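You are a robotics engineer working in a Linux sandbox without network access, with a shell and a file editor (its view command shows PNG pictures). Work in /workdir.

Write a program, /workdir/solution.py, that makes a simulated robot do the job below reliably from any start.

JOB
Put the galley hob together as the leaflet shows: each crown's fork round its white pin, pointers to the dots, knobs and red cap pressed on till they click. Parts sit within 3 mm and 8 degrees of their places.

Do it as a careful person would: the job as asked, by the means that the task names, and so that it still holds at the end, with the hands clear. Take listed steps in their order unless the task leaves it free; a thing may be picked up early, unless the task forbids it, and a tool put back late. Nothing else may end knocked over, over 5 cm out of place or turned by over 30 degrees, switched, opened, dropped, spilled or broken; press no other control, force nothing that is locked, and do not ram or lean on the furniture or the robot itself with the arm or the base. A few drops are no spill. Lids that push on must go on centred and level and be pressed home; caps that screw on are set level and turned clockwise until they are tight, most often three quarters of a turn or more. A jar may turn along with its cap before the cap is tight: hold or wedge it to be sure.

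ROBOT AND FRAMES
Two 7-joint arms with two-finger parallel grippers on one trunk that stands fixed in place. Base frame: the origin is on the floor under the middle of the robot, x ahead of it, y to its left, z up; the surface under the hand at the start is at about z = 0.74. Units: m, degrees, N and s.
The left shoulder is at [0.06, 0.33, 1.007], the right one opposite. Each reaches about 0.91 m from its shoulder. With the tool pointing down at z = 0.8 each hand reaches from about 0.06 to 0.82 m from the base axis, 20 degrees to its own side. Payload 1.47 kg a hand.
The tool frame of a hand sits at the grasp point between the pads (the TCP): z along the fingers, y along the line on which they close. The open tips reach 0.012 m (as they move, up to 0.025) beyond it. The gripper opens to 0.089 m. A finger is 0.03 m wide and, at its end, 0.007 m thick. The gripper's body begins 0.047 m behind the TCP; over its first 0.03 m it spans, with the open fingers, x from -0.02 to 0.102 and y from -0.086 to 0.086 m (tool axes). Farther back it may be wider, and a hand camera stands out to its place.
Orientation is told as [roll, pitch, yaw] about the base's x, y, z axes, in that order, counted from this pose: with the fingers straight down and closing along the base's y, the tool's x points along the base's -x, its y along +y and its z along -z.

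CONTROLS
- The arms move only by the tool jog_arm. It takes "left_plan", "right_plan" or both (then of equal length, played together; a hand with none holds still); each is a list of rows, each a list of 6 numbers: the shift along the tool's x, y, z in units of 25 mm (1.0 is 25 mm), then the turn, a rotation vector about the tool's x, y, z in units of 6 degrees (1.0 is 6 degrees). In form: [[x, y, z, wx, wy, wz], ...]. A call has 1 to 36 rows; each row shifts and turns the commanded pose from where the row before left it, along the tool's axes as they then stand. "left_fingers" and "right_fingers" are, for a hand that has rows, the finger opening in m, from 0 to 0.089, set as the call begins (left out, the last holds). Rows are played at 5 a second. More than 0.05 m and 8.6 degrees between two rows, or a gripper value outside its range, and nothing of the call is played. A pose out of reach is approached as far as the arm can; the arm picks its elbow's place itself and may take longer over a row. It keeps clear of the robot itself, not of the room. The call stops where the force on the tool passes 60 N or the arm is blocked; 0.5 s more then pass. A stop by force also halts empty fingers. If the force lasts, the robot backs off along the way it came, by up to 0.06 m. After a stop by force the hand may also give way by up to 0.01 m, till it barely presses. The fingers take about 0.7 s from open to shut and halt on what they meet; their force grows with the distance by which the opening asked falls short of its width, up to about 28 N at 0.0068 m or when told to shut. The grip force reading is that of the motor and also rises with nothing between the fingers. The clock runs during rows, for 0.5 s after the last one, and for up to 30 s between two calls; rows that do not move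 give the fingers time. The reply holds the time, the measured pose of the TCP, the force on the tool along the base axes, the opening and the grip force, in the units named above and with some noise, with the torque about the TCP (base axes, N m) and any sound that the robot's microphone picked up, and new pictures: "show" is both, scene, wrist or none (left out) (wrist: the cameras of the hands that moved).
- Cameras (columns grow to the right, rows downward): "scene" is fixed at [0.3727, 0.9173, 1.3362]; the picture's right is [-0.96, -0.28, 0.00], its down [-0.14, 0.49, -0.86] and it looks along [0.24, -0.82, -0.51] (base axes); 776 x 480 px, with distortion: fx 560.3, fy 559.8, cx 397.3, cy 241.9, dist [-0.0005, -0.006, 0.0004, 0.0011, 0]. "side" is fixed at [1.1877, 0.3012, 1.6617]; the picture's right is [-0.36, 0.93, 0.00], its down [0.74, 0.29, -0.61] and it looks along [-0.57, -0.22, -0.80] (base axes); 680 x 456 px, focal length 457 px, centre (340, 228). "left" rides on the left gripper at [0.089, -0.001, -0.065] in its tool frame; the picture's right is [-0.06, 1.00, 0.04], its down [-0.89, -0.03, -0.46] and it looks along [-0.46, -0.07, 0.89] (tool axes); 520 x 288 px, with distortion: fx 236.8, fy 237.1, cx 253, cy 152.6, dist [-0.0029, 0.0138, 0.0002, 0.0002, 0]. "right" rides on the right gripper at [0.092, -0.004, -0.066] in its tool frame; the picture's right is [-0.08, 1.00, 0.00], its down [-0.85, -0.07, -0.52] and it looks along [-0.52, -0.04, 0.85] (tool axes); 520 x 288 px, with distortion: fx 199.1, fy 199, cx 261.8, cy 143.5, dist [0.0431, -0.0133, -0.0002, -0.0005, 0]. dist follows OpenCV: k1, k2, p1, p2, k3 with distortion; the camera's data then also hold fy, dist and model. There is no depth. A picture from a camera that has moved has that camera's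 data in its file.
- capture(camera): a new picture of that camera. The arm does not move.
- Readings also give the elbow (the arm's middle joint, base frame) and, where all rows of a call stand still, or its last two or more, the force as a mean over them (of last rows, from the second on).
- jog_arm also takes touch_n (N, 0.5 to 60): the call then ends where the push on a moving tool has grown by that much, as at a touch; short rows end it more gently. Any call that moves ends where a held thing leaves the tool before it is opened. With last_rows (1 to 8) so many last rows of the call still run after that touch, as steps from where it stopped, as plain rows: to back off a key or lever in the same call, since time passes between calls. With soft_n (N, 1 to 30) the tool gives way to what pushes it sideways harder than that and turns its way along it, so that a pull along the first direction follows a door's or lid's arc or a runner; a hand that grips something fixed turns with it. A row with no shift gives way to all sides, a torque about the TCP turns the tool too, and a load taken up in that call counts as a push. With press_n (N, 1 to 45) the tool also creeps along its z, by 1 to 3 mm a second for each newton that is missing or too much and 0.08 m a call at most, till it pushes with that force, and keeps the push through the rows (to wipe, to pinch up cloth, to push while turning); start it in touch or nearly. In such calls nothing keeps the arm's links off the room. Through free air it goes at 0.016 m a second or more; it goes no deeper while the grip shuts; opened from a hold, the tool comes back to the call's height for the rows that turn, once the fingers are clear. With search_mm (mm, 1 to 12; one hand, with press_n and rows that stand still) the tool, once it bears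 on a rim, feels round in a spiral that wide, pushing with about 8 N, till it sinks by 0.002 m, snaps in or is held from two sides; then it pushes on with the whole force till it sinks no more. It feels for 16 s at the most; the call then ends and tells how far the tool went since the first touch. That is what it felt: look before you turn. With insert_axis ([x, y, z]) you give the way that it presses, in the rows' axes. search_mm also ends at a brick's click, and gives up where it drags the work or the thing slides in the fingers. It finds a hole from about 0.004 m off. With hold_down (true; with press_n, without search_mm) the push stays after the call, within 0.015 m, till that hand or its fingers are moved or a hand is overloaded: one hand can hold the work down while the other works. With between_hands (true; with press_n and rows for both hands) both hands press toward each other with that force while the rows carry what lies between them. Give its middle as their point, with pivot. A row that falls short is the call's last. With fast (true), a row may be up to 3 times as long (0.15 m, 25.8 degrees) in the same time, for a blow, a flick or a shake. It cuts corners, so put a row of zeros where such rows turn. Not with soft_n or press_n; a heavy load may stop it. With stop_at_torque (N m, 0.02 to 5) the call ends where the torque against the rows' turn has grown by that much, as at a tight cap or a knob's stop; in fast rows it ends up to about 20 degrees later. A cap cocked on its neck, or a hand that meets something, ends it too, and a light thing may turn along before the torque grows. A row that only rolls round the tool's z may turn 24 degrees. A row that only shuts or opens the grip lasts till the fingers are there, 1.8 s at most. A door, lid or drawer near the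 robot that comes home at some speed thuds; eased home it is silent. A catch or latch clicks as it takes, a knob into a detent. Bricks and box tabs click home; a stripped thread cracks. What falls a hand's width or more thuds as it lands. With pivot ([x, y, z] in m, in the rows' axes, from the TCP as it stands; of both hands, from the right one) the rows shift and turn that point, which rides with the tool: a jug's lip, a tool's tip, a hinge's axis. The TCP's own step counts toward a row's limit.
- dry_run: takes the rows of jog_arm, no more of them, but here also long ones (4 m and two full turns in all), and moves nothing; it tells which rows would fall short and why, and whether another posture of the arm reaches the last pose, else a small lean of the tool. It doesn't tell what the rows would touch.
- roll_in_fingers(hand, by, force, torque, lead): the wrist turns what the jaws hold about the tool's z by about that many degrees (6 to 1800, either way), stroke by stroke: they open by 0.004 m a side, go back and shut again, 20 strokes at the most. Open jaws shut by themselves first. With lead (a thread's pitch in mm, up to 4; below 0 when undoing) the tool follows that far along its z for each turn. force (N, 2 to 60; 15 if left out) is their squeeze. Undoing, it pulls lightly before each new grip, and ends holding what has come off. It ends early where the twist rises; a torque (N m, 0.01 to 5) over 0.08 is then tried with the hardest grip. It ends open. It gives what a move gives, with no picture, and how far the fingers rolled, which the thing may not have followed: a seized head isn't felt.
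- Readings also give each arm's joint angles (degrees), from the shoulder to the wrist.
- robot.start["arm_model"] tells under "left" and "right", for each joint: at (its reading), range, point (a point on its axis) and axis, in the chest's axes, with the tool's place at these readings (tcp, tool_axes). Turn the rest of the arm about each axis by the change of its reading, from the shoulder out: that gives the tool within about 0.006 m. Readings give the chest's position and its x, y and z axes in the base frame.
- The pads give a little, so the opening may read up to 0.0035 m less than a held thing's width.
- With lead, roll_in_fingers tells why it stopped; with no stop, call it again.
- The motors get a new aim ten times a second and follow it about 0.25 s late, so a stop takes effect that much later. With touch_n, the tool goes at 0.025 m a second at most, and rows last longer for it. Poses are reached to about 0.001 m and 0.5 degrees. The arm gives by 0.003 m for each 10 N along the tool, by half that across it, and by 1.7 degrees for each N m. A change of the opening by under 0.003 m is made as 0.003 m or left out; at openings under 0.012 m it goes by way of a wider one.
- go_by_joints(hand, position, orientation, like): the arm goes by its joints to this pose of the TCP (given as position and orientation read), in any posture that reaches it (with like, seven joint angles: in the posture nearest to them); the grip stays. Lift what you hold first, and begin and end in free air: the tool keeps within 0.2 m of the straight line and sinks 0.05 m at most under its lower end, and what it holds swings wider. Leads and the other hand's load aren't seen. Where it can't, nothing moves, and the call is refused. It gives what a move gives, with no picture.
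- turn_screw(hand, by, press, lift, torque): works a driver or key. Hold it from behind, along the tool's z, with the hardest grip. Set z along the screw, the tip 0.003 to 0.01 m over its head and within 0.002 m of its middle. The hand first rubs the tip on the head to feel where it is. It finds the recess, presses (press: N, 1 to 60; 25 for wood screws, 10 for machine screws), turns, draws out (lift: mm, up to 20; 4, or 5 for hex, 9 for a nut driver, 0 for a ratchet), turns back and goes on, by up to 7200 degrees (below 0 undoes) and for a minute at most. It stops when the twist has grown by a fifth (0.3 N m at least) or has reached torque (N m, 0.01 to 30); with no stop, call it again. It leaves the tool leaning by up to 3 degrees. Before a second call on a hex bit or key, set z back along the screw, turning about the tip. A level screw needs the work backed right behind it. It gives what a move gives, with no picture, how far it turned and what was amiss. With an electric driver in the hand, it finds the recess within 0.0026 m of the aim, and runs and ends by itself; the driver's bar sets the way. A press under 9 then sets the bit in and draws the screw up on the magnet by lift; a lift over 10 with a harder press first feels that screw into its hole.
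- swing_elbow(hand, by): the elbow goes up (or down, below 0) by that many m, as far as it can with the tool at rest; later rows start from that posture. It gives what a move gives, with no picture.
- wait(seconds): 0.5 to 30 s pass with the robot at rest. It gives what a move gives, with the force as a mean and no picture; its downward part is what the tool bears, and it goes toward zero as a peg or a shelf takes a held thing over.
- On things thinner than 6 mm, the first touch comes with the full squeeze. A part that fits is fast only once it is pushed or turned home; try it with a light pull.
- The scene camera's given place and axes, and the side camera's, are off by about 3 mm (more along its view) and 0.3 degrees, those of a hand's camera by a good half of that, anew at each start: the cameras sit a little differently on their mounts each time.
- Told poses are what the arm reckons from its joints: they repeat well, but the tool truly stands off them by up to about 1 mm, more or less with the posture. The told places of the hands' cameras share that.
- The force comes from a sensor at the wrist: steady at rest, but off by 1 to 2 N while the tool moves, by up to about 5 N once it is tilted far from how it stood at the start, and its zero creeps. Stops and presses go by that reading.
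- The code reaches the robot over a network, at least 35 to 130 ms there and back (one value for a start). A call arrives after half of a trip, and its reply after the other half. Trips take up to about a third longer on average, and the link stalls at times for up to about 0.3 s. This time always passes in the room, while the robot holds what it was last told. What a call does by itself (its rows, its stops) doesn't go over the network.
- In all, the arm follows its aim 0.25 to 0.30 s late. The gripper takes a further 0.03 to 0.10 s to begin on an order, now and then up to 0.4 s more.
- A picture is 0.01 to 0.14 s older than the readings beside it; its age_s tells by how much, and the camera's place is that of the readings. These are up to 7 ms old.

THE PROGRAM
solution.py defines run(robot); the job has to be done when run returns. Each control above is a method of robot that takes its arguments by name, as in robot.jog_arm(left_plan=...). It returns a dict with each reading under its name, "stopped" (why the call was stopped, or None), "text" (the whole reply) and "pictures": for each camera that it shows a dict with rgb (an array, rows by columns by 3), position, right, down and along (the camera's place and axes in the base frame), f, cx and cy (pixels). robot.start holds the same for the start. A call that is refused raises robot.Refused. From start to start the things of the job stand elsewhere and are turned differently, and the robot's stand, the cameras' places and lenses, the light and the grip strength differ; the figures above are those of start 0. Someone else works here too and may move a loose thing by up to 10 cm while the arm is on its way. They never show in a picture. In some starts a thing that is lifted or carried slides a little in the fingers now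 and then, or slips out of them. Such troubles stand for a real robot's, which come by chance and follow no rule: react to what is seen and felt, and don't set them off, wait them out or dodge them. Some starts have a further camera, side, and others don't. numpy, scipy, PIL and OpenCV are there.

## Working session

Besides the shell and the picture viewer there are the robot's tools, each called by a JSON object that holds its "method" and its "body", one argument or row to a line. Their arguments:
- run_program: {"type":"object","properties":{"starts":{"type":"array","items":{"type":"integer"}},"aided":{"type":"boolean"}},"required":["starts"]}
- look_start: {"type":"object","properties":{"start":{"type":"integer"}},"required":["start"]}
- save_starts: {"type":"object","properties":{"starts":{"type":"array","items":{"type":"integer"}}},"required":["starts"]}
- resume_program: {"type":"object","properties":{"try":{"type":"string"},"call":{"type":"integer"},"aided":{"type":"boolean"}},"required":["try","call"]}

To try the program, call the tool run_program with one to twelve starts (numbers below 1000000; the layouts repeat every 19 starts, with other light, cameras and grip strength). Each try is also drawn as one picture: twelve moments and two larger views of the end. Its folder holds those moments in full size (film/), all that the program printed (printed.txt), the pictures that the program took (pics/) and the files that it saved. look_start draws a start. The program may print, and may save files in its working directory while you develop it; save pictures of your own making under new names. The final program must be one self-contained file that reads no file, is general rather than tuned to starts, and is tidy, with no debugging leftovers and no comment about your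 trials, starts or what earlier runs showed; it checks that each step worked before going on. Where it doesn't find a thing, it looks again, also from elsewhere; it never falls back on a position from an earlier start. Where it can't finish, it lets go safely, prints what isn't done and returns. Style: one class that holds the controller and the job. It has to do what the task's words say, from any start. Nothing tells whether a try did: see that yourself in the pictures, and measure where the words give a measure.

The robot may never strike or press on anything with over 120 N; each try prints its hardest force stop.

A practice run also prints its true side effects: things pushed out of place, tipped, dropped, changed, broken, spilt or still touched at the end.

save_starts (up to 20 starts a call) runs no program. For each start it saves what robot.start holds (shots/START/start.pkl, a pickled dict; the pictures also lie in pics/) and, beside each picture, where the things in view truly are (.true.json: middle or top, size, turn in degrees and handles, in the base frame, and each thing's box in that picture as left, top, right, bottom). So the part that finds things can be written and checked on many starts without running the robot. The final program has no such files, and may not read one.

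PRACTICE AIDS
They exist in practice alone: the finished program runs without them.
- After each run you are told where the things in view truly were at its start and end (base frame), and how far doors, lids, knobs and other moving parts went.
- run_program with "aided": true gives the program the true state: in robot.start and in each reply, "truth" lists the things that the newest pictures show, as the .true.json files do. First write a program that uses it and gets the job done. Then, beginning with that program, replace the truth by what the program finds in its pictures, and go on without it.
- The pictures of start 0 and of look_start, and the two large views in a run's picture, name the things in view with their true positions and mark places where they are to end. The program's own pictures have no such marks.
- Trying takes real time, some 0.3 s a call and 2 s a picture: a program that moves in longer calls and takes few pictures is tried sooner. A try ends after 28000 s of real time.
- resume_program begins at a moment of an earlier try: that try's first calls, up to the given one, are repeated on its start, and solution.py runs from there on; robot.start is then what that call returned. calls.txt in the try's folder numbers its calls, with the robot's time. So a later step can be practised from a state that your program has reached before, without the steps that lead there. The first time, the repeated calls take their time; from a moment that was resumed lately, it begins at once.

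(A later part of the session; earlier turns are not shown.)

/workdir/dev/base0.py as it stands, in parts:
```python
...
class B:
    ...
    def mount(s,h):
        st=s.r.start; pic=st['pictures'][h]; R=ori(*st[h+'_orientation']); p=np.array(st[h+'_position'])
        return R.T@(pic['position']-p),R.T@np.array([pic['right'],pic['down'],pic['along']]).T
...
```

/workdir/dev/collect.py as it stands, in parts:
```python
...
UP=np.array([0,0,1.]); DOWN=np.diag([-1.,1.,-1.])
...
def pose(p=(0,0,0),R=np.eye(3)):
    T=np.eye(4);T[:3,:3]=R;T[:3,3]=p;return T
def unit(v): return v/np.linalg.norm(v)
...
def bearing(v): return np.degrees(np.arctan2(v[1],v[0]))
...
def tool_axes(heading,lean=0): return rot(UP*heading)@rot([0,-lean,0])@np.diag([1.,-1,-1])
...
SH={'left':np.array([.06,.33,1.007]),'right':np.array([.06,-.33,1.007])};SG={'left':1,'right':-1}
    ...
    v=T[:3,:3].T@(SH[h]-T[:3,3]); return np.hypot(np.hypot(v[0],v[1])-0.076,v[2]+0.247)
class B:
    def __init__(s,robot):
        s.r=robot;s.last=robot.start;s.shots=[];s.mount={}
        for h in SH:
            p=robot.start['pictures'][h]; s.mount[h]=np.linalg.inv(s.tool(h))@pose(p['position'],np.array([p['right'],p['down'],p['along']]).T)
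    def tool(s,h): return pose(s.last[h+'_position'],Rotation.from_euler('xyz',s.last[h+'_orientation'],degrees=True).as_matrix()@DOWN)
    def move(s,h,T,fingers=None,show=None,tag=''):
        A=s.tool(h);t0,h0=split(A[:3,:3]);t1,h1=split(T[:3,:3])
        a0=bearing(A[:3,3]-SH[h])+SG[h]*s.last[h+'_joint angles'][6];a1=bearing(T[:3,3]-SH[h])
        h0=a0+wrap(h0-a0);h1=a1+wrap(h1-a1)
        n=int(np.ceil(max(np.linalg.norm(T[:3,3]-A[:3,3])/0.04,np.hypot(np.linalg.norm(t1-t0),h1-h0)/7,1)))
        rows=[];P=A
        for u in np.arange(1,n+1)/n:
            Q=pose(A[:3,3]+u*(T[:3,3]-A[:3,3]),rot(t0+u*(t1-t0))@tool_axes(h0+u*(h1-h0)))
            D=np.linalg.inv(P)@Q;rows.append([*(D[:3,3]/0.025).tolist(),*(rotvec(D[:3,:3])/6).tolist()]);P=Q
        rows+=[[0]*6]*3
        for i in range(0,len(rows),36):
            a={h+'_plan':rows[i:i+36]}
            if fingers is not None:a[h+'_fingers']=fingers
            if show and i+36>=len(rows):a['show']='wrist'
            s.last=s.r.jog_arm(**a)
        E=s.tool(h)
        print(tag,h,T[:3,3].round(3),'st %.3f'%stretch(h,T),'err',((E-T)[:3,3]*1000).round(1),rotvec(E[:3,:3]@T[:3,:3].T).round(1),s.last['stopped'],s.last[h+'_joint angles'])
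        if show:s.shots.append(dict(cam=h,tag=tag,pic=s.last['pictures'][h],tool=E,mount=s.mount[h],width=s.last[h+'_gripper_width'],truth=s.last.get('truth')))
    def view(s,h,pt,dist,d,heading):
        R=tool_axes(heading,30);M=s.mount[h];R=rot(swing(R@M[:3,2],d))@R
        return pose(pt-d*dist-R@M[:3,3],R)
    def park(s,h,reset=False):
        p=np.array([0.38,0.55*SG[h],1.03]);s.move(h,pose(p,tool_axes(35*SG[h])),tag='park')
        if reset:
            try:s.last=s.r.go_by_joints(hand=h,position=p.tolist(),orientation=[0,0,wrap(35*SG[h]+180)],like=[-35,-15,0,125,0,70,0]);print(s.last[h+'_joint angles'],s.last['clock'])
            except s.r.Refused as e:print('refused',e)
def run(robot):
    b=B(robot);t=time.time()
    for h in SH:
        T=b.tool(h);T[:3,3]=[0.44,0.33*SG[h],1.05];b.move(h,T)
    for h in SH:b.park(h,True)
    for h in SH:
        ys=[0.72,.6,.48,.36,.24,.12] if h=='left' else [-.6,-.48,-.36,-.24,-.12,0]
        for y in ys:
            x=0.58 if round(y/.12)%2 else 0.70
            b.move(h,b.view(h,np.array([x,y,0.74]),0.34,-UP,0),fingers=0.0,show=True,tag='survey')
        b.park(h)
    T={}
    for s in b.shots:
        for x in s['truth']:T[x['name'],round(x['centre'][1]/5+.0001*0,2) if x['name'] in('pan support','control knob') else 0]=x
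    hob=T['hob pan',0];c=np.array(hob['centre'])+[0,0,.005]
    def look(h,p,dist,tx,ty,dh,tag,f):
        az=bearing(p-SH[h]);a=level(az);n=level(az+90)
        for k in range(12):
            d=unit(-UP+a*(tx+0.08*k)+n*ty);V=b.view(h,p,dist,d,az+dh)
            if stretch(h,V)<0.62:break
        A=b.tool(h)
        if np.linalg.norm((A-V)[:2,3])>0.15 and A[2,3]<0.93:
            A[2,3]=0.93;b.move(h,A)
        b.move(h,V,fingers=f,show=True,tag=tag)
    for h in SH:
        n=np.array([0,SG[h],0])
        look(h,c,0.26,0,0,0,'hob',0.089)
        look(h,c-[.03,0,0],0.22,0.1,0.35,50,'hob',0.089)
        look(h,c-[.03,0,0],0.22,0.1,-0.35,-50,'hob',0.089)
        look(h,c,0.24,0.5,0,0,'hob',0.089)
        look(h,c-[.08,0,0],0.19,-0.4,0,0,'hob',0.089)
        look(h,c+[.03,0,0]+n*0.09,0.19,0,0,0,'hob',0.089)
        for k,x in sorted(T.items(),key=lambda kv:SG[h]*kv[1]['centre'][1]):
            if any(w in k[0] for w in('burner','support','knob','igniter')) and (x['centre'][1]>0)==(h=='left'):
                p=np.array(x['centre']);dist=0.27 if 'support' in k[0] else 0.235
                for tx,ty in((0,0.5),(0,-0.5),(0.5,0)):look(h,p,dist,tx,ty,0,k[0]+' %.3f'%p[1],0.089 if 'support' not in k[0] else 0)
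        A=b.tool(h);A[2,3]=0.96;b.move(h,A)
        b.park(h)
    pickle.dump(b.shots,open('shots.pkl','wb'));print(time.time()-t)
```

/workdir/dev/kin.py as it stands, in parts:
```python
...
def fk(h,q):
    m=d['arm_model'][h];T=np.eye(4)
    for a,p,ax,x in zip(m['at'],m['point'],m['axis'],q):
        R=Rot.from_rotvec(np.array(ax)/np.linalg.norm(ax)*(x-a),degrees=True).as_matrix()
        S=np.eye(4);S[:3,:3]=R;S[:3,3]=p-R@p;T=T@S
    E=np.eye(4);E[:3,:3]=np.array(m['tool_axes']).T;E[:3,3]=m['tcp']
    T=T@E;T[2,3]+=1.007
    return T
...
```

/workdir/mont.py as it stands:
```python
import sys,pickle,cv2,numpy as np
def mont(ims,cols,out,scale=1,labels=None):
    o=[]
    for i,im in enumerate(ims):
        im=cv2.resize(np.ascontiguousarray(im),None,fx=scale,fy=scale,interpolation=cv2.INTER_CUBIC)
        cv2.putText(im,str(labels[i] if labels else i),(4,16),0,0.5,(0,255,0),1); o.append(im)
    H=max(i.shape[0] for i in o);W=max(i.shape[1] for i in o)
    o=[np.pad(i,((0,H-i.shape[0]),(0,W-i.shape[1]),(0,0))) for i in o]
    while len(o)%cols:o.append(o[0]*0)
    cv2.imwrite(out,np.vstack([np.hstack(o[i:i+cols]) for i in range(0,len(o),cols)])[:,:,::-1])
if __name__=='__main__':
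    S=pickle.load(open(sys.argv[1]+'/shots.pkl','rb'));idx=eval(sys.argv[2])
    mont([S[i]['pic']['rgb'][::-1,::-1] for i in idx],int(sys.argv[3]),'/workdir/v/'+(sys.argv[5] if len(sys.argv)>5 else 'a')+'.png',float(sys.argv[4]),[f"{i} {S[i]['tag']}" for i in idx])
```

```bash
cd /workdir; ls runs; cut -c1-170 runs/*_start33/printed.txt | sed -n '1,40p'
```

```text
002_start0
003_start0
005_start0
005_start33
 left [0.44 0.33 1.05] st 0.420 err [ 0.8 -0.3 -2.3] [0.2 0.  0.2] None [17.5, -19.9, -14.6, 122.9, -5.3, 76.4, -174.9]
 right [ 0.44 -0.33  1.05] st 0.420 err [0.5 0.4 0.5] [ 0.1 -0.1  0.3] None [-24.3, -20.8, 20.4, 122.5, 7.4, 77.0, 172.9]
park left [0.38 0.55 1.03] st 0.413 err [ 0.   0.4 -1.5] [-0.4 -0.1 -0.1] None [-25.5, -17.4, -8.1, 124.3, -2.1, 73.1, 2.3]
[-31.1, -17.3, -3.1, 124.2, -0.8, 73.2, 1.2] 32.8
park right [ 0.38 -0.55  1.03] st 0.413 err [-0.5  0.1 -0.4] [-0.4  0.1 -0.1] None [-12.8, -18.7, -18.7, 124.5, -6.6, 73.4, 6.4]
[-33.6, -17.5, -1.0, 124.5, -0.1, 73.0, 0.7] 39.5
survey left [0.658 0.729 0.972] st 0.563 err [-0.   0.   0.4] [-0.   0.2  0.1] None [-38.9, 32.2, 1.9, 81.8, 23.7, 42.2, -52.3]
survey left [0.538 0.609 0.972] st 0.402 err [-0.   0.3 -1. ] [ 0.1 -0.1 -0.3] None [-37.8, 0.8, 4.4, 125.4, 31.3, 29.9, -58.3]
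survey left [0.658 0.489 0.972] st 0.451 err [ 0.2  0.1 -0.2] [-0.   0.1  0.3] None [-24.2, 11.0, 8.8, 115.0, 11.4, 24.2, -25.4]
survey left [0.538 0.369 0.972] st 0.319 err [-0.   1.   0.4] [-0.  -0.1 -0.1] None [-18.4, -15.5, 14.1, 144.6, 11.8, 19.7, -14.5]
survey left [0.658 0.249 0.972] st 0.436 err [-0.4 -0.6 -0.8] [-0.  -0.  -0.1] None [-18.2, 9.2, 27.3, 118.1, -24.2, 24.8, 26.4]
survey left [0.538 0.129 0.972] st 0.369 err [ 0.1 -0.1  0.4] [-0.  -0.  -0.1] None [-9.1, -7.3, 34.4, 133.3, -23.8, 27.2, 44.2]
park left [0.38 0.55 1.03] st 0.413 err [-0.6 -0.7  1. ] [-0.1  0.1  0.1] None [-23.9, -17.9, -9.2, 124.4, -3.0, 73.4, 3.3]
survey right [ 0.531 -0.588  0.98 ] st 0.411 err [ 0.1  0.  -0.7] [-0.1  0.4  0. ] None [-25.7, -0.5, -7.9, 123.3, 28.5, 39.2, -52.2]
survey right [ 0.651 -0.468  0.98 ] st 0.459 err [-0.1  0.7  1. ] [ 0.2 -0.3  0. ] None [-15.1, 9.6, -0.2, 112.9, 20.0, 32.8, -28.7]
survey right [ 0.531 -0.348  0.98 ] st 0.329 err [-0.8 -0.9 -1. ] [-0.2 -0.1  0.1] None [-9.6, -16.6, 6.4, 142.7, 14.6, 26.7, -13.7]
survey right [ 0.651 -0.228  0.98 ] st 0.444 err [ 0.2  0.4 -0.2] [-0.1  0.   0. ] None [-6.5, 7.9, 17.0, 116.7, -7.8, 28.0, 16.8]
survey right [ 0.531 -0.108  0.98 ] st 0.378 err [-0.4 -0.2  0.5] [-0.1  0.   0. ] None [2.3, -6.9, 24.6, 131.9, -13.9, 28.7, 39.2]
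survey right [0.651 0.012 0.98 ] st 0.533 err [ 1.2 -0.7  0.8] [ 0.2 -0.1 -0.1] None [12.3, 26.5, 25.0, 91.1, -33.8, 42.9, 54.3]
park right [ 0.38 -0.55  1.03] st 0.413 err [-1.1  0.7 -0.1] [ 0.1 -0.1  0.1] None [-28.3, -17.8, -5.4, 124.6, -1.6, 73.2, 1.9]
hob left [0.613 0.299 0.946] st 0.378 err [-0.2 -0.3 -1.1] [-0.2 -0.1 -0.1] None [-5.0, 1.6, 8.0, 132.3, -4.8, 15.1, 2.6]
hob left [0.576 0.229 0.888] st 0.410 err [0.3 1.  0.2] [ 0.2 -0.  -0.2] None [17.9, 16.6, 11.1, 119.7, -65.7, 61.5, 114.6]
hob left [0.6   0.362 0.885] st 0.412 err [-0.4 -0.1 -0. ] [0.2 0.3 0.4] None [-48.4, 19.2, 32.5, 120.6, 56.5, 47.1, -111.3]
hob left [0.558 0.303 0.894] st 0.254 err [0.  0.4 0.4] [-0.3 -0.1 -0.2] None [-60.2, 35.4, 74.8, 154.7, 29.8, -55.5, -45.8]
hob left [0.567 0.297 0.886] st 0.408 err [ 0.2 -0.  -0.5] [ 0.3 -0.1 -0.1] None [74.1, 22.9, -73.2, 124.1, 30.3, 43.0, -23.4]
hob left [0.642 0.383 0.876] st 0.394 err [-1.  -0.   0.1] [-0.1 -0.   0.3] None [47.9, 24.5, -50.4, 124.1, 55.9, 14.4, -42.4]
 left [0.641 0.383 0.93 ] st 0.402 err [-0.1  0.3 -0.2] [0. 0. 0.] None [60.5, 21.0, -65.8, 123.9, 44.2, 20.6, -32.6]
large burner crown 0.032 left [0.548 0.009 0.885] st 0.410 err [-0.2 -0.4  0.2] [-0.   0.2 -0.1] None [109.2, 48.4, -72.0, 123.3, 31.8, 17.6, -11.4]
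large burner crown 0.032 left [0.602 0.109 0.877] st 0.411 err [-0.1  0.5  0.3] [ 0.1  0.1 -0. ] None [46.2, 20.1, -32.3, 118.2, 73.1, 38.5, -61.4]
large burner crown 0.032 left [0.529 0.085 0.862] st 0.290 err [ 0.1 -0.3 -0.2] [-0.1 -0.   0.2] None [80.4, 14.2, -50.9, 135.1, 174.1, 21.7, -164.8]
control knob 0.141 left [0.429 0.114 0.884] st 0.264 err [-0.1  0.2 -0.3] [ 0.1 -0.4 -0.1] None [115.4, 31.6, -69.5, 125.1, 160.6, -26.7, -142.4]
control knob 0.141 left [0.475 0.218 0.876] st 0.265 err [-0.5 -0.  -0.2] [ 0.   0.2 -0.1] None [107.8, -49.6, -87.4, 127.7, 136.2, -30.7, -154.9]
control knob 0.141 left [0.404 0.188 0.861] st 0.146 err [ 0.5 -0.  -0.3] [-0.4  0.1 -0.1] None [130.7, -58.8, -101.9, 174.9, 25.3, -82.9, -57.7]
small burner crown 0.348 left [0.403 0.298 0.88 ] st 0.191 err [-1.  -0.3  1.3] [ 0.3 -0.1  0.2] None [141.2, -32.2, -94.2, 150.9, 96.1, -74.6, -75.8]
small burner crown 0.348 left [0.397 0.411 0.872] st 0.193 err [ 0.4 -0.  -0.4] [-0.   0.   0.1] None [69.6, -83.9, -69.8, 149.9, 103.3, -56.6, -126.8]
small burner crown 0.348 left [0.347 0.353 0.857] st 0.090 err [14.1 16.4  3.7] [-7.5  6.8 -1.9] None [-5.2, -36.9, 1.8, 175.0, 148.1, 10.1, -144.3]
 left [0.361 0.369 0.93 ] st 0.073 err [-0.8  0.7  0.3] [-0.1  0.1 -0.1] None [13.6, -50.5, -9.9, 169.6, 137.6, -12.8, -133.8]
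small burner cap 0.629 left [0.531 0.566 0.881] st 0.355 err [ 0.6 -0.5 -0.2] [-0.  -0.   0.1] None [-21.6, 29.2, 20.7, 109.5, 108.6, -50.0, -108.5]
small burner cap 0.629 left [0.471 0.662 0.873] st 0.356 err [0.3 0.3 0.3] [ 0.2 -0.   0.1] None [-103.4, 50.0, 74.7, 104.1, 144.4, -32.7, -164.1]
small burner cap 0.629 left [0.456 0.587 0.858] st 0.237 err [0.5 0.2 0.5] [-0.2 -0.1 -0.1] None [-99.0, 63.3, 78.3, 156.1, 29.4, -73.3, -67.5]
```

```bash
cd /workdir; sed -i "s/\['rgb'\]\[::-1,::-1\]/['rgb']/" mont.py; python3 mont.py runs/005_start33 "[0,1,2,3,4,5,11,10,9,12,13,15,16,17,24,25,26,21]" 3 1.0 b
```

```text
(no output)
```

View /workdir/v/b.png

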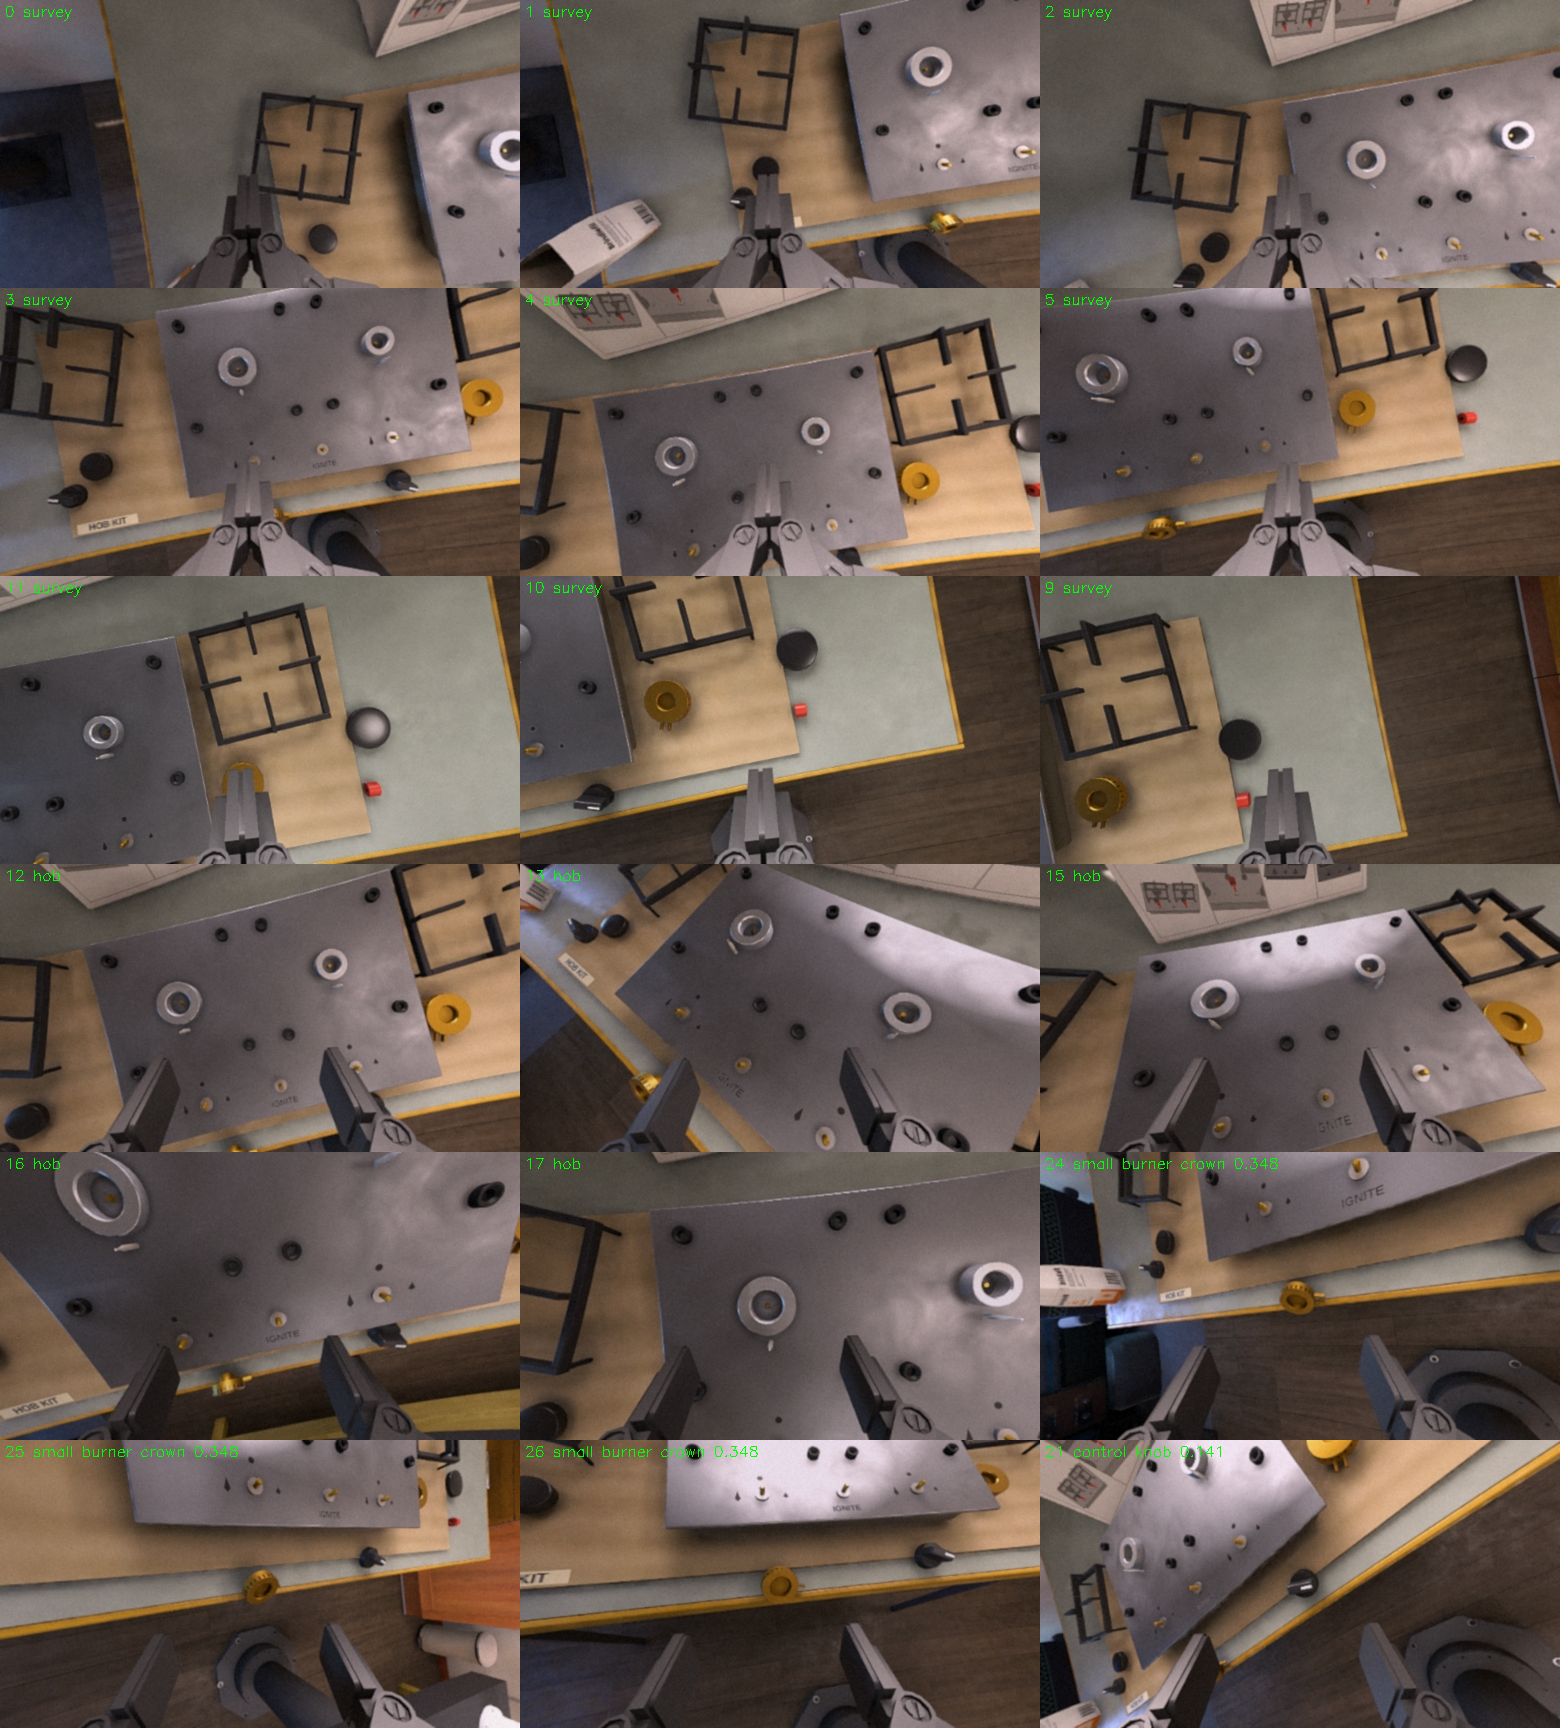

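```bash
cd /workdir; cat > dev/post.py <<'E'
def posture(hand,T):
    """Joint angles of the elbow-up posture for a tool pose, and the shoulder-to-wrist distance."""
    upper,fore=0.2977,0.3512
    x,y,z=T[:3,:3].T
    spin=np.radians(np.arange(-180.,180.,2))
    link=np.outer(np.cos(spin),x)+np.outer(np.sin(spin),y)
    wrist=T[:3,3]-0.247*z-0.076*link-SH[hand]
    span=np.linalg.norm(wrist,axis=1)
    d=np.clip(span,0.06,upper+fore-1e-6)
    rise=np.arcsin(wrist[:,2]/span);az=np.arctan2(wrist[:,1],wrist[:,0])
    slope=rise-np.arccos((d*d+fore**2-upper**2)/(2*d*fore))-np.radians(12.75)
    arm=np.c_[np.cos(slope)*np.cos(az),np.cos(slope)*np.sin(az),np.sin(slope)]
    hinge=np.cross(link,z)
    miss=(arm*hinge).sum(1);bend=np.degrees(np.arctan2((arm*link).sum(1),arm@z))
    roots=np.flatnonzero(miss*np.roll(miss,-1)<=0)
    if not len(roots):return None,9
    side=np.c_[-np.sin(az),np.cos(az),0*az]
    roll=np.degrees(np.arctan2((np.cross(side,hinge)*arm).sum(1),(side*hinge).sum(1)))
    i=roots[np.argmin(np.abs(roll[roots])+360*(bend[roots]<0))]
    s=SG[hand]
    j2=79.84-np.degrees(rise[i]+np.arccos((d[i]**2+upper**2-fore**2)/(2*d[i]*upper)))
    j4=202.9-np.degrees(np.arccos((upper**2+fore**2-d[i]**2)/(2*upper*fore)))
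    return np.array([-s*np.degrees(az[i]),j2,0,j4,-s*roll[i],bend[i],s*np.degrees(spin[i])]),span[i]
def comfy(h,T):
    q,d=posture(h,T)
    return q is not None and d<0.625 and q[3]<152 and q[5]>18 and abs(q[4])<70 and abs(q[6])<150
E
cd dev; python3 -c "
exec(open('collect.py').read());exec(open('post.py').read())
from kin import fk
np.set_printoptions(precision=1,suppress=True)
for h in SH:
  for q in ([0,0,0,110,0,70,0],[20,20,0,90,30,40,30],[-30,60,0,50,-50,25,-100],[10,10,0,140,10,15,160]):
    t=time.time();r=posture(h,fk(h,q));print(h,q,r)
T=fk(h,q);t=time.time()
for i in range(100):posture(h,T)
print(time.time()-t)
"
python3 - <<'E'
s=open('/workdir/dev/collect.py').read()
s=s[:s.index('def run(robot)')]+open('/workdir/dev/post.py').read()+'''
def run(robot):
    b=B(robot);t=time.time()
    def reset(h):
        T=b.tool(h);q,_=posture(h,T)
        if abs(b.last[h+'_joint angles'][2])>35 and q is not None:
            try:b.last=robot.go_by_joints(hand=h,position=b.last[h+'_position'],orientation=b.last[h+'_orientation'],like=q.tolist());print('reset',b.last[h+'_joint angles'],b.last['clock'])
            except robot.Refused as e:print('refused',e)
    for h in SH:b.park(h);reset(h)
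    for h in SH:
        ys=[0.72,.6,.48,.36,.24,.12] if h=='left' else [-.6,-.48,-.36,-.24,-.12,0]
        for y in ys:
            x=0.56 if round(y/.12)%2 else 0.70
            b.move(h,b.view(h,np.array([x,y,0.74]),0.35,unit(-UP-np.array([0.12*(x<.6),0,0])),0),fingers=0.089,show=True,tag='survey')
        b.park(h)
    T={}
    for s in b.shots:
        for x in s['truth']:T[x['name'],x['centre'][1] if x['name'] in('pan support','control knob') else 0]=x
    for k in list(T):
        if any(k2[0]==k[0] and 0<k2[1]-k[1]<0.03 for k2 in T):del T[k]
    hob=T['hob pan',0];c=np.array(hob['centre'])+[0,0,.005]
    def look(h,p,dist,dh,lean,tag,f):
        az=bearing(p-SH[h]);M=b.mount[h]
        for _,a,l in sorted((abs(a-dh)/3+abs(l-lean),a,l) for a in range(-120,121,15) for l in range(-10,56,5)):
            R=tool_axes(az+a,l);V=pose(p-R@M[:3,2]*dist-R@M[:3,3],R)
            if comfy(h,V):break
        else:return
        A=b.tool(h)
        if np.linalg.norm((A-V)[:2,3])>0.1 and min(A[2,3],V[2,3])<0.9:
            A[2,3]=max(A[2,3],0.91);b.move(h,A);reset(h);W=V.copy();W[2,3]=max(V[2,3],0.91);b.move(h,W)
        b.move(h,V,fingers=f,show=True,tag=tag)
    for h in SH:
        n=np.array([0,SG[h],0])
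        look(h,c,0.26,0,30,'hob',0.089)
        look(h,c-[.03,0,0]+n*0.04,0.21,80,5,'hob',0.089)
        look(h,c-[.06,0,0]+n*0.04,0.19,0,0,'hob',0.089)
        look(h,c-[.03,0,0]+n*0.04,0.21,-80,5,'hob',0.089)
        look(h,c+[.03,0,0]+n*0.09,0.18,0,25,'hob',0.089)
        for k,x in sorted(T.items(),key=lambda kv:SG[h]*kv[1]['centre'][1]):
            if any(w in k[0] for w in('burner','support','knob','igniter')) and (x['centre'][1]>0)==(h=='left'):
                p=np.array(x['centre']);dist=0.23 if 'support' in k[0] else 0.20
                for dh,l in((70,5),(0,30),(-70,5)):look(h,p,dist,dh,l,k[0]+' %.3f'%p[1],0.089)
        A=b.tool(h);A[2,3]=0.94;b.move(h,A)
        b.park(h)
    pickle.dump(b.shots,open('shots.pkl','wb'));print('.'*1500,time.time()-t)
'''
s=s.replace("        print(tag,h,T[:3,3]","        LOG(tag,h,T[:3,3]").replace("print('reset'","LOG('reset'").replace("print('.'*1500,time.time()-t)","print(time.time()-t)")
s=s.replace("class B:","def LOG(*a): print(*a,file=open('log.txt','a'))\nclass B:")
open('/workdir/dev/collect2.py','w').write(s);open('/workdir/solution.py','w').write(s)
E
```

```text
left [0, 0, 0, 110, 0, 70, 0] (array([  0.4,   0. ,   0. , 110. ,   0.8,  70. ,  -2. ]), np.float64(0.47192312727827906))
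left [20, 20, 0, 90, 30, 40, 30] (array([20.2, 20. ,  0. , 89.7, 31.6, 40.1, 28. ]), np.float64(0.5425183467580323))
left [-30, 60, 0, 50, -50, 25, -100] (array([ -30. ,   59.9,    0. ,   50.1,  -50. ,   25. , -100. ]), np.float64(0.6307844046062406))
left [10, 10, 0, 140, 10, 15, 160] (array([ 10.,  10.,   0., 140.,  10.,  15., 160.]), np.float64(0.3415794084221261))
right [0, 0, 0, 110, 0, 70, 0] (array([ -0.,  -0.,   0., 110.,  -0.,  70.,  -0.]), np.float64(0.4718541064895892))
right [20, 20, 0, 90, 30, 40, 30] (array([20., 20.,  0., 90., 30., 40., 30.]), np.float64(0.5414989971328162))
right [-30, 60, 0, 50, -50, 25, -100] (array([-30.1,  60.2,   0. ,  49.4, -51.9,  25.2, -98. ]), np.float64(0.6317812916046455))
right [10, 10, 0, 140, 10, 15, 160] (array([  9.6,   9.9,   0. , 140.1,   7.7,  15. , 162. ]), np.float64(0.3412836162347504))
0.015009880065917969
```

{"method": "run_program", "body": {
  "starts": [0,1,2,3,5,6,9,12,33,17],
  "aided": true
}}

```text
start 0: the program ran to its end; ended at 236 s after 75 calls; force stops 0; side effects: none; picture: runs/006_start0/film.png
truly, at the start (base frame, m): large burner crown middle [0.604, -0.418, 0.753], turned 31.0 degrees; large burner cap middle [0.59, -0.337, 0.753], turned -5.0 degrees; pan support middle [0.738, -0.289, 0.769], turned 172.0 degrees; small burner crown middle [0.644, 0.298, 0.757], turned -75.0 degrees; small burner cap middle [0.776, 0.455, 0.753], turned 145.0 degrees; pan support middle [0.791, 0.326, 0.769], turned 74.0 degrees; control knob middle [0.465, -0.304, 0.752], turned -154.0 degrees; control knob middle [0.581, 0.45, 0.757], turned -163.0 degrees; igniter cap middle [0.516, -0.114, 0.754], turned 1.0 degrees; hob pan middle [0.694, 0.029, 0.778], turned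 -95.0 degrees; hob kit board middle [0.682, 0.03, 0.743], turned -95.0 degrees
truly, at the end (base frame, m): large burner crown middle [0.604, -0.418, 0.753], turned 31.0 degrees; large burner cap middle [0.59, -0.337, 0.753], turned -5.0 degrees; pan support middle [0.738, -0.289, 0.769], turned 172.0 degrees; small burner crown middle [0.644, 0.298, 0.757], turned -75.0 degrees; small burner cap middle [0.776, 0.455, 0.753], turned 145.0 degrees; pan support middle [0.791, 0.326, 0.769], turned 74.0 degrees; control knob middle [0.465, -0.304, 0.752], turned -154.0 degrees; control knob middle [0.581, 0.45, 0.757], turned -163.0 degrees; igniter cap middle [0.516, -0.114, 0.754], turned 1.0 degrees; wood stain tin middle [0.695, 0.597, 0.799], turned -55.0 degrees
192.2455062866211

start 1: the program ran to its end; ended at 233 s after 74 calls; force stops 0; side effects: none; picture: runs/006_start1/film.png
truly, at the start (base frame, m): large burner crown middle [0.658, -0.291, 0.749], turned 23.0 degrees; large burner cap middle [0.553, -0.311, 0.739], turned -19.0 degrees; pan support middle [0.767, -0.16, 0.762], turned 94.0 degrees; small burner crown middle [0.607, 0.384, 0.749], turned -67.0 degrees; small burner cap middle [0.554, 0.562, 0.742], turned 108.0 degrees; pan support middle [0.764, 0.501, 0.759], turned -24.0 degrees; control knob middle [0.501, 0.075, 0.744], turned -83.0 degrees; control knob middle [0.545, 0.431, 0.75], turned -127.0 degrees; igniter cap middle [0.522, -0.107, 0.74], turned 173.0 degrees; hob pan middle [0.692, 0.134, 0.772], turned -87.0 degrees; hob kit board middle [0.68, 0.133, 0.735], turned -87.0 degrees
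truly, at the end (base frame, m): large burner crown middle [0.658, -0.291, 0.749], turned 23.0 degrees; large burner cap middle [0.553, -0.311, 0.739], turned -19.0 degrees; pan support middle [0.767, -0.16, 0.762], turned 94.0 degrees; small burner crown middle [0.607, 0.384, 0.749], turned -67.0 degrees; small burner cap middle [0.554, 0.562, 0.742], turned 108.0 degrees; pan support middle [0.764, 0.501, 0.759], turned -24.0 degrees; control knob middle [0.501, 0.075, 0.744], turned -83.0 degrees; control knob middle [0.545, 0.431, 0.75], turned -127.0 degrees; igniter cap middle [0.522, -0.107, 0.74], turned 173.0 degrees
187.95493531227112

start 2: the program ran to its end; ended at 234 s after 75 calls; force stops 0; side effects: none; picture: runs/006_start2/film.png
truly, at the start (base frame, m): large burner crown middle [0.626, -0.24, 0.758], turned -104.0 degrees; large burner cap middle [0.694, -0.409, 0.753], turned -9.0 degrees; pan support middle [0.783, -0.299, 0.771], turned -82.0 degrees; small burner crown middle [0.57, 0.267, 0.758], turned -64.0 degrees; small burner cap middle [0.506, 0.413, 0.754], turned 115.0 degrees; pan support middle [0.724, 0.376, 0.771], turned 104.0 degrees; control knob middle [0.587, -0.389, 0.758], turned 40.0 degrees; control knob middle [0.501, 0.31, 0.758], turned -124.0 degrees; igniter cap middle [0.523, -0.158, 0.754], turned -114.0 degrees; hob pan middle [0.675, 0.022, 0.78], turned -84.0 degrees; hob kit board middle [0.662, 0.021, 0.744], turned -84.0 degrees
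truly, at the end (base frame, m): large burner crown middle [0.626, -0.24, 0.758], turned -104.0 degrees; large burner cap middle [0.694, -0.409, 0.753], turned -9.0 degrees; pan support middle [0.783, -0.299, 0.771], turned -82.0 degrees; small burner crown middle [0.57, 0.267, 0.758], turned -64.0 degrees; small burner cap middle [0.506, 0.413, 0.754], turned 115.0 degrees; pan support middle [0.724, 0.376, 0.771], turned 104.0 degrees; control knob middle [0.587, -0.389, 0.758], turned 40.0 degrees; control knob middle [0.501, 0.31, 0.758], turned -124.0 degrees; igniter cap middle [0.523, -0.158, 0.754], turned -114.0 degrees
186.3156032562256

start 3: the program ran to its end; ended at 224 s after 72 calls; force stops 0; side effects: none; picture: runs/006_start3/film.png
truly, at the start (base frame, m): large burner crown middle [0.573, -0.372, 0.761], turned -117.0 degrees; large burner cap middle [0.565, -0.483, 0.757], turned -7.0 degrees; pan support middle [0.724, -0.439, 0.772], turned 173.0 degrees; small burner crown middle [0.636, 0.146, 0.761], turned -77.0 degrees; small burner cap middle [0.625, 0.3, 0.757], turned 114.0 degrees; pan support middle [0.811, 0.218, 0.772], turned -13.0 degrees; control knob middle [0.466, -0.346, 0.759], turned 60.0 degrees; control knob middle [0.58, 0.205, 0.761], turned -137.0 degrees; igniter cap middle [0.476, -0.42, 0.757], turned -116.0 degrees; light bulb box middle [0.614, -0.688, 0.803], turned 100.0 degrees; hob pan middle [0.679, -0.122, 0.781], turned -97.0 degrees; hob kit board middle [0.667, -0.121, 0.747], turned -97.0 degrees
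truly, at the end (base frame, m): large burner crown middle [0.573, -0.372, 0.761], turned -117.0 degrees; large burner cap middle [0.565, -0.483, 0.757], turned -7.0 degrees; pan support middle [0.724, -0.439, 0.772], turned 173.0 degrees; small burner crown middle [0.636, 0.146, 0.761], turned -77.0 degrees; small burner cap middle [0.625, 0.3, 0.757], turned 114.0 degrees; pan support middle [0.811, 0.218, 0.772], turned -13.0 degrees; control knob middle [0.466, -0.346, 0.759], turned 60.0 degrees; control knob middle [0.58, 0.205, 0.761], turned -137.0 degrees; igniter cap middle [0.476, -0.42, 0.757], turned -116.0 degrees; light bulb box middle [0.614, -0.688, 0.803], turned 100.0 degrees
177.74851155281067

start 5: the program ran to its end; ended at 236 s after 77 calls; force stops 0; side effects: none; picture: runs/006_start5/film.png
truly, at the start (base frame, m): large burner crown middle [0.615, -0.339, 0.757], turned -112.0 degrees; large burner cap middle [0.611, -0.504, 0.753], turned -13.0 degrees; pan support middle [0.754, -0.399, 0.77], turned 91.0 degrees; small burner crown middle [0.518, 0.07, 0.751], turned 41.0 degrees; small burner cap middle [0.588, 0.304, 0.753], turned -123.0 degrees; pan support middle [0.779, 0.2, 0.77], turned 85.0 degrees; control knob middle [0.517, -0.323, 0.758], turned -119.0 degrees; control knob middle [0.576, 0.204, 0.758], turned -132.0 degrees; igniter cap middle [0.495, -0.518, 0.748], turned 176.0 degrees; hob pan middle [0.699, -0.097, 0.78], turned -92.0 degrees; hob kit board middle [0.687, -0.096, 0.742], turned -92.0 degrees
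truly, at the end (base frame, m): large burner crown middle [0.615, -0.339, 0.757], turned -112.0 degrees; large burner cap middle [0.611, -0.504, 0.753], turned -13.0 degrees; pan support middle [0.754, -0.399, 0.77], turned 91.0 degrees; small burner crown middle [0.518, 0.07, 0.751], turned 41.0 degrees; small burner cap middle [0.588, 0.304, 0.753], turned -123.0 degrees; pan support middle [0.779, 0.2, 0.77], turned 85.0 degrees; control knob middle [0.517, -0.323, 0.758], turned -119.0 degrees; control knob middle [0.576, 0.204, 0.758], turned -132.0 degrees; igniter cap middle [0.495, -0.518, 0.748], turned 176.0 degrees
187.50838160514832

start 6: the program ran to its end; ended at 238 s after 76 calls; force stops 0; side effects: none; picture: runs/006_start6/film.png
truly, at the start (base frame, m): large burner crown middle [0.598, -0.122, 0.758], turned -107.0 degrees; large burner cap middle [0.585, -0.323, 0.749], turned -13.0 degrees; pan support middle [0.747, -0.156, 0.77], turned 91.0 degrees; small burner crown middle [0.574, 0.374, 0.758], turned -67.0 degrees; small burner cap middle [0.594, 0.553, 0.751], turned 152.0 degrees; pan support middle [0.714, 0.45, 0.77], turned -7.0 degrees; control knob middle [0.471, 0.178, 0.756], turned 45.0 degrees; control knob middle [0.511, 0.42, 0.759], turned -127.0 degrees; igniter cap middle [0.478, -0.036, 0.749], turned 124.0 degrees; hob pan middle [0.659, 0.13, 0.779], turned -87.0 degrees; hob kit board middle [0.647, 0.129, 0.744], turned -87.0 degrees
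truly, at the end (base frame, m): large burner crown middle [0.598, -0.122, 0.758], turned -107.0 degrees; large burner cap middle [0.585, -0.323, 0.749], turned -13.0 degrees; pan support middle [0.747, -0.156, 0.77], turned 91.0 degrees; small burner crown middle [0.574, 0.374, 0.758], turned -67.0 degrees; small burner cap middle [0.594, 0.553, 0.751], turned 152.0 degrees; pan support middle [0.714, 0.45, 0.77], turned -7.0 degrees; control knob middle [0.471, 0.178, 0.756], turned 45.0 degrees; control knob middle [0.511, 0.42, 0.759], turned -127.0 degrees; igniter cap middle [0.478, -0.036, 0.749], turned 124.0 degrees; light bulb box middle [0.478, 0.642, 0.8], turned 78.0 degrees
190.99471712112427

start 9: the program ran to its end; ended at 235 s after 76 calls; force stops 0; side effects: none; picture: runs/006_start9/film.png
truly, at the start (base frame, m): large burner crown middle [0.541, -0.332, 0.751], turned 26.0 degrees; large burner cap middle [0.691, -0.313, 0.747], turned 70.0 degrees; pan support middle [0.771, -0.177, 0.77], turned 97.0 degrees; small burner crown middle [0.463, 0.318, 0.751], turned -11.0 degrees; small burner cap middle [0.559, 0.502, 0.753], turned 7.0 degrees; pan support middle [0.687, 0.497, 0.77], turned -173.0 degrees; control knob middle [0.502, 0.017, 0.755], turned -63.0 degrees; control knob middle [0.502, 0.435, 0.757], turned -123.0 degrees; igniter cap middle [0.517, -0.123, 0.748], turned -124.0 degrees; hob pan middle [0.67, 0.139, 0.779], turned -83.0 degrees
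truly, at the end (base frame, m): large burner crown middle [0.541, -0.332, 0.751], turned 26.0 degrees; large burner cap middle [0.691, -0.313, 0.747], turned 70.0 degrees; pan support middle [0.771, -0.177, 0.77], turned 97.0 degrees; small burner crown middle [0.463, 0.318, 0.751], turned -11.0 degrees; small burner cap middle [0.559, 0.502, 0.753], turned 7.0 degrees; pan support middle [0.687, 0.497, 0.77], turned -173.0 degrees; control knob middle [0.502, 0.017, 0.755], turned -63.0 degrees; control knob middle [0.502, 0.435, 0.757], turned -123.0 degrees; igniter cap middle [0.517, -0.123, 0.748], turned -124.0 degrees; light bulb box middle [0.548, 0.719, 0.798], turned -61.0 degrees
190.28648495674133

start 12: the program ran to its end; ended at 234 s after 74 calls; force stops 0; side effects: none; picture: runs/006_start12/film.png
truly, at the start (base frame, m): large burner crown middle [0.584, -0.281, 0.763], turned -116.0 degrees; large burner cap middle [0.602, -0.439, 0.759], turned -102.0 degrees; pan support middle [0.724, -0.343, 0.774], turned -18.0 degrees; small burner crown middle [0.64, 0.208, 0.763], turned -76.0 degrees; small burner cap middle [0.661, 0.391, 0.754], turned 115.0 degrees; pan support middle [0.792, 0.256, 0.774], turned 76.0 degrees; control knob middle [0.493, -0.459, 0.758], turned -153.0 degrees; control knob middle [0.584, 0.263, 0.763], turned -136.0 degrees; igniter cap middle [0.481, -0.243, 0.757], turned -127.0 degrees
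truly, at the end (base frame, m): large burner crown middle [0.584, -0.281, 0.763], turned -116.0 degrees; large burner cap middle [0.602, -0.439, 0.759], turned -102.0 degrees; pan support middle [0.724, -0.343, 0.774], turned -18.0 degrees; small burner crown middle [0.64, 0.208, 0.763], turned -76.0 degrees; small burner cap middle [0.661, 0.391, 0.754], turned 115.0 degrees; pan support middle [0.792, 0.256, 0.774], turned 76.0 degrees; control knob middle [0.493, -0.459, 0.758], turned -153.0 degrees; control knob middle [0.584, 0.263, 0.763], turned -136.0 degrees; igniter cap middle [0.481, -0.243, 0.757], turned -127.0 degrees
truly, parts that move: brown return box right front ear turns from 90 (shut) to 0 (open) degrees: -0 at the start, -0 to -0 on the way, -0 at the end
188.71773099899292

start 33: the program ran to its end; ended at 230 s after 77 calls; force stops 0; side effects: none; picture: runs/006_start33/film.png
truly, at the start (base frame, m): large burner crown middle [0.608, 0.032, 0.767], turned -103.0 degrees; large burner cap middle [0.677, -0.151, 0.757], turned -122.0 degrees; pan support middle [0.758, -0.004, 0.78], turned 100.0 degrees; small burner crown middle [0.442, 0.348, 0.762], turned -20.0 degrees; small burner cap middle [0.541, 0.629, 0.763], turned 7.0 degrees; pan support middle [0.692, 0.654, 0.777], turned -10.0 degrees; control knob middle [0.487, 0.141, 0.766], turned 162.0 degrees; control knob middle [0.495, 0.67, 0.767], turned -10.0 degrees; igniter cap middle [0.589, -0.151, 0.758], turned -177.0 degrees
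truly, at the end (base frame, m): large burner crown middle [0.608, 0.032, 0.767], turned -103.0 degrees; large burner cap middle [0.677, -0.151, 0.757], turned -122.0 degrees; pan support middle [0.758, -0.004, 0.78], turned 100.0 degrees; small burner crown middle [0.442, 0.348, 0.762], turned -20.0 degrees; small burner cap middle [0.541, 0.629, 0.763], turned 7.0 degrees; pan support middle [0.692, 0.654, 0.777], turned -10.0 degrees; control knob middle [0.487, 0.141, 0.766], turned 162.0 degrees; control knob middle [0.495, 0.67, 0.767], turned -10.0 degrees; igniter cap middle [0.589, -0.151, 0.758], turned -177.0 degrees
185.4234013557434

start 17: the program ran to its end; ended at 225 s after 71 calls; force stops 0; side effects: none; picture: runs/006_start17/film.png
truly, at the start (base frame, m): large burner crown middle [0.512, 0.025, 0.761], turned -25.0 degrees; large burner cap middle [0.652, -0.275, 0.76], turned 3.0 degrees; pan support middle [0.789, -0.215, 0.778], turned 96.0 degrees; small burner crown middle [0.612, 0.321, 0.764], turned -67.0 degrees; small burner cap middle [0.611, 0.426, 0.76], turned 3.0 degrees; pan support middle [0.751, 0.404, 0.778], turned 4.0 degrees; control knob middle [0.519, -0.094, 0.762], turned -121.0 degrees; control knob middle [0.576, 0.472, 0.765], turned 88.0 degrees; igniter cap middle [0.687, -0.317, 0.761], turned -42.0 degrees; wood stain tin middle [0.642, -0.495, 0.805], turned -63.0 degrees; hob pan middle [0.703, 0.08, 0.788], turned -87.0 degrees; hob kit board middle [0.69, 0.079, 0.749], turned -87.0 degrees
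truly, at the end (base frame, m): large burner crown middle [0.512, 0.025, 0.761], turned -25.0 degrees; large burner cap middle [0.652, -0.275, 0.76], turned 3.0 degrees; pan support middle [0.789, -0.215, 0.778], turned 96.0 degrees; small burner crown middle [0.612, 0.321, 0.764], turned -67.0 degrees; small burner cap middle [0.611, 0.426, 0.76], turned 3.0 degrees; pan support middle [0.751, 0.404, 0.778], turned 4.0 degrees; control knob middle [0.519, -0.094, 0.762], turned -121.0 degrees; control knob middle [0.576, 0.472, 0.765], turned 88.0 degrees; igniter cap middle [0.687, -0.317, 0.761], turned -42.0 degrees; wood stain tin middle [0.642, -0.495, 0.805], turned -63.0 degrees
174.23698711395264
```

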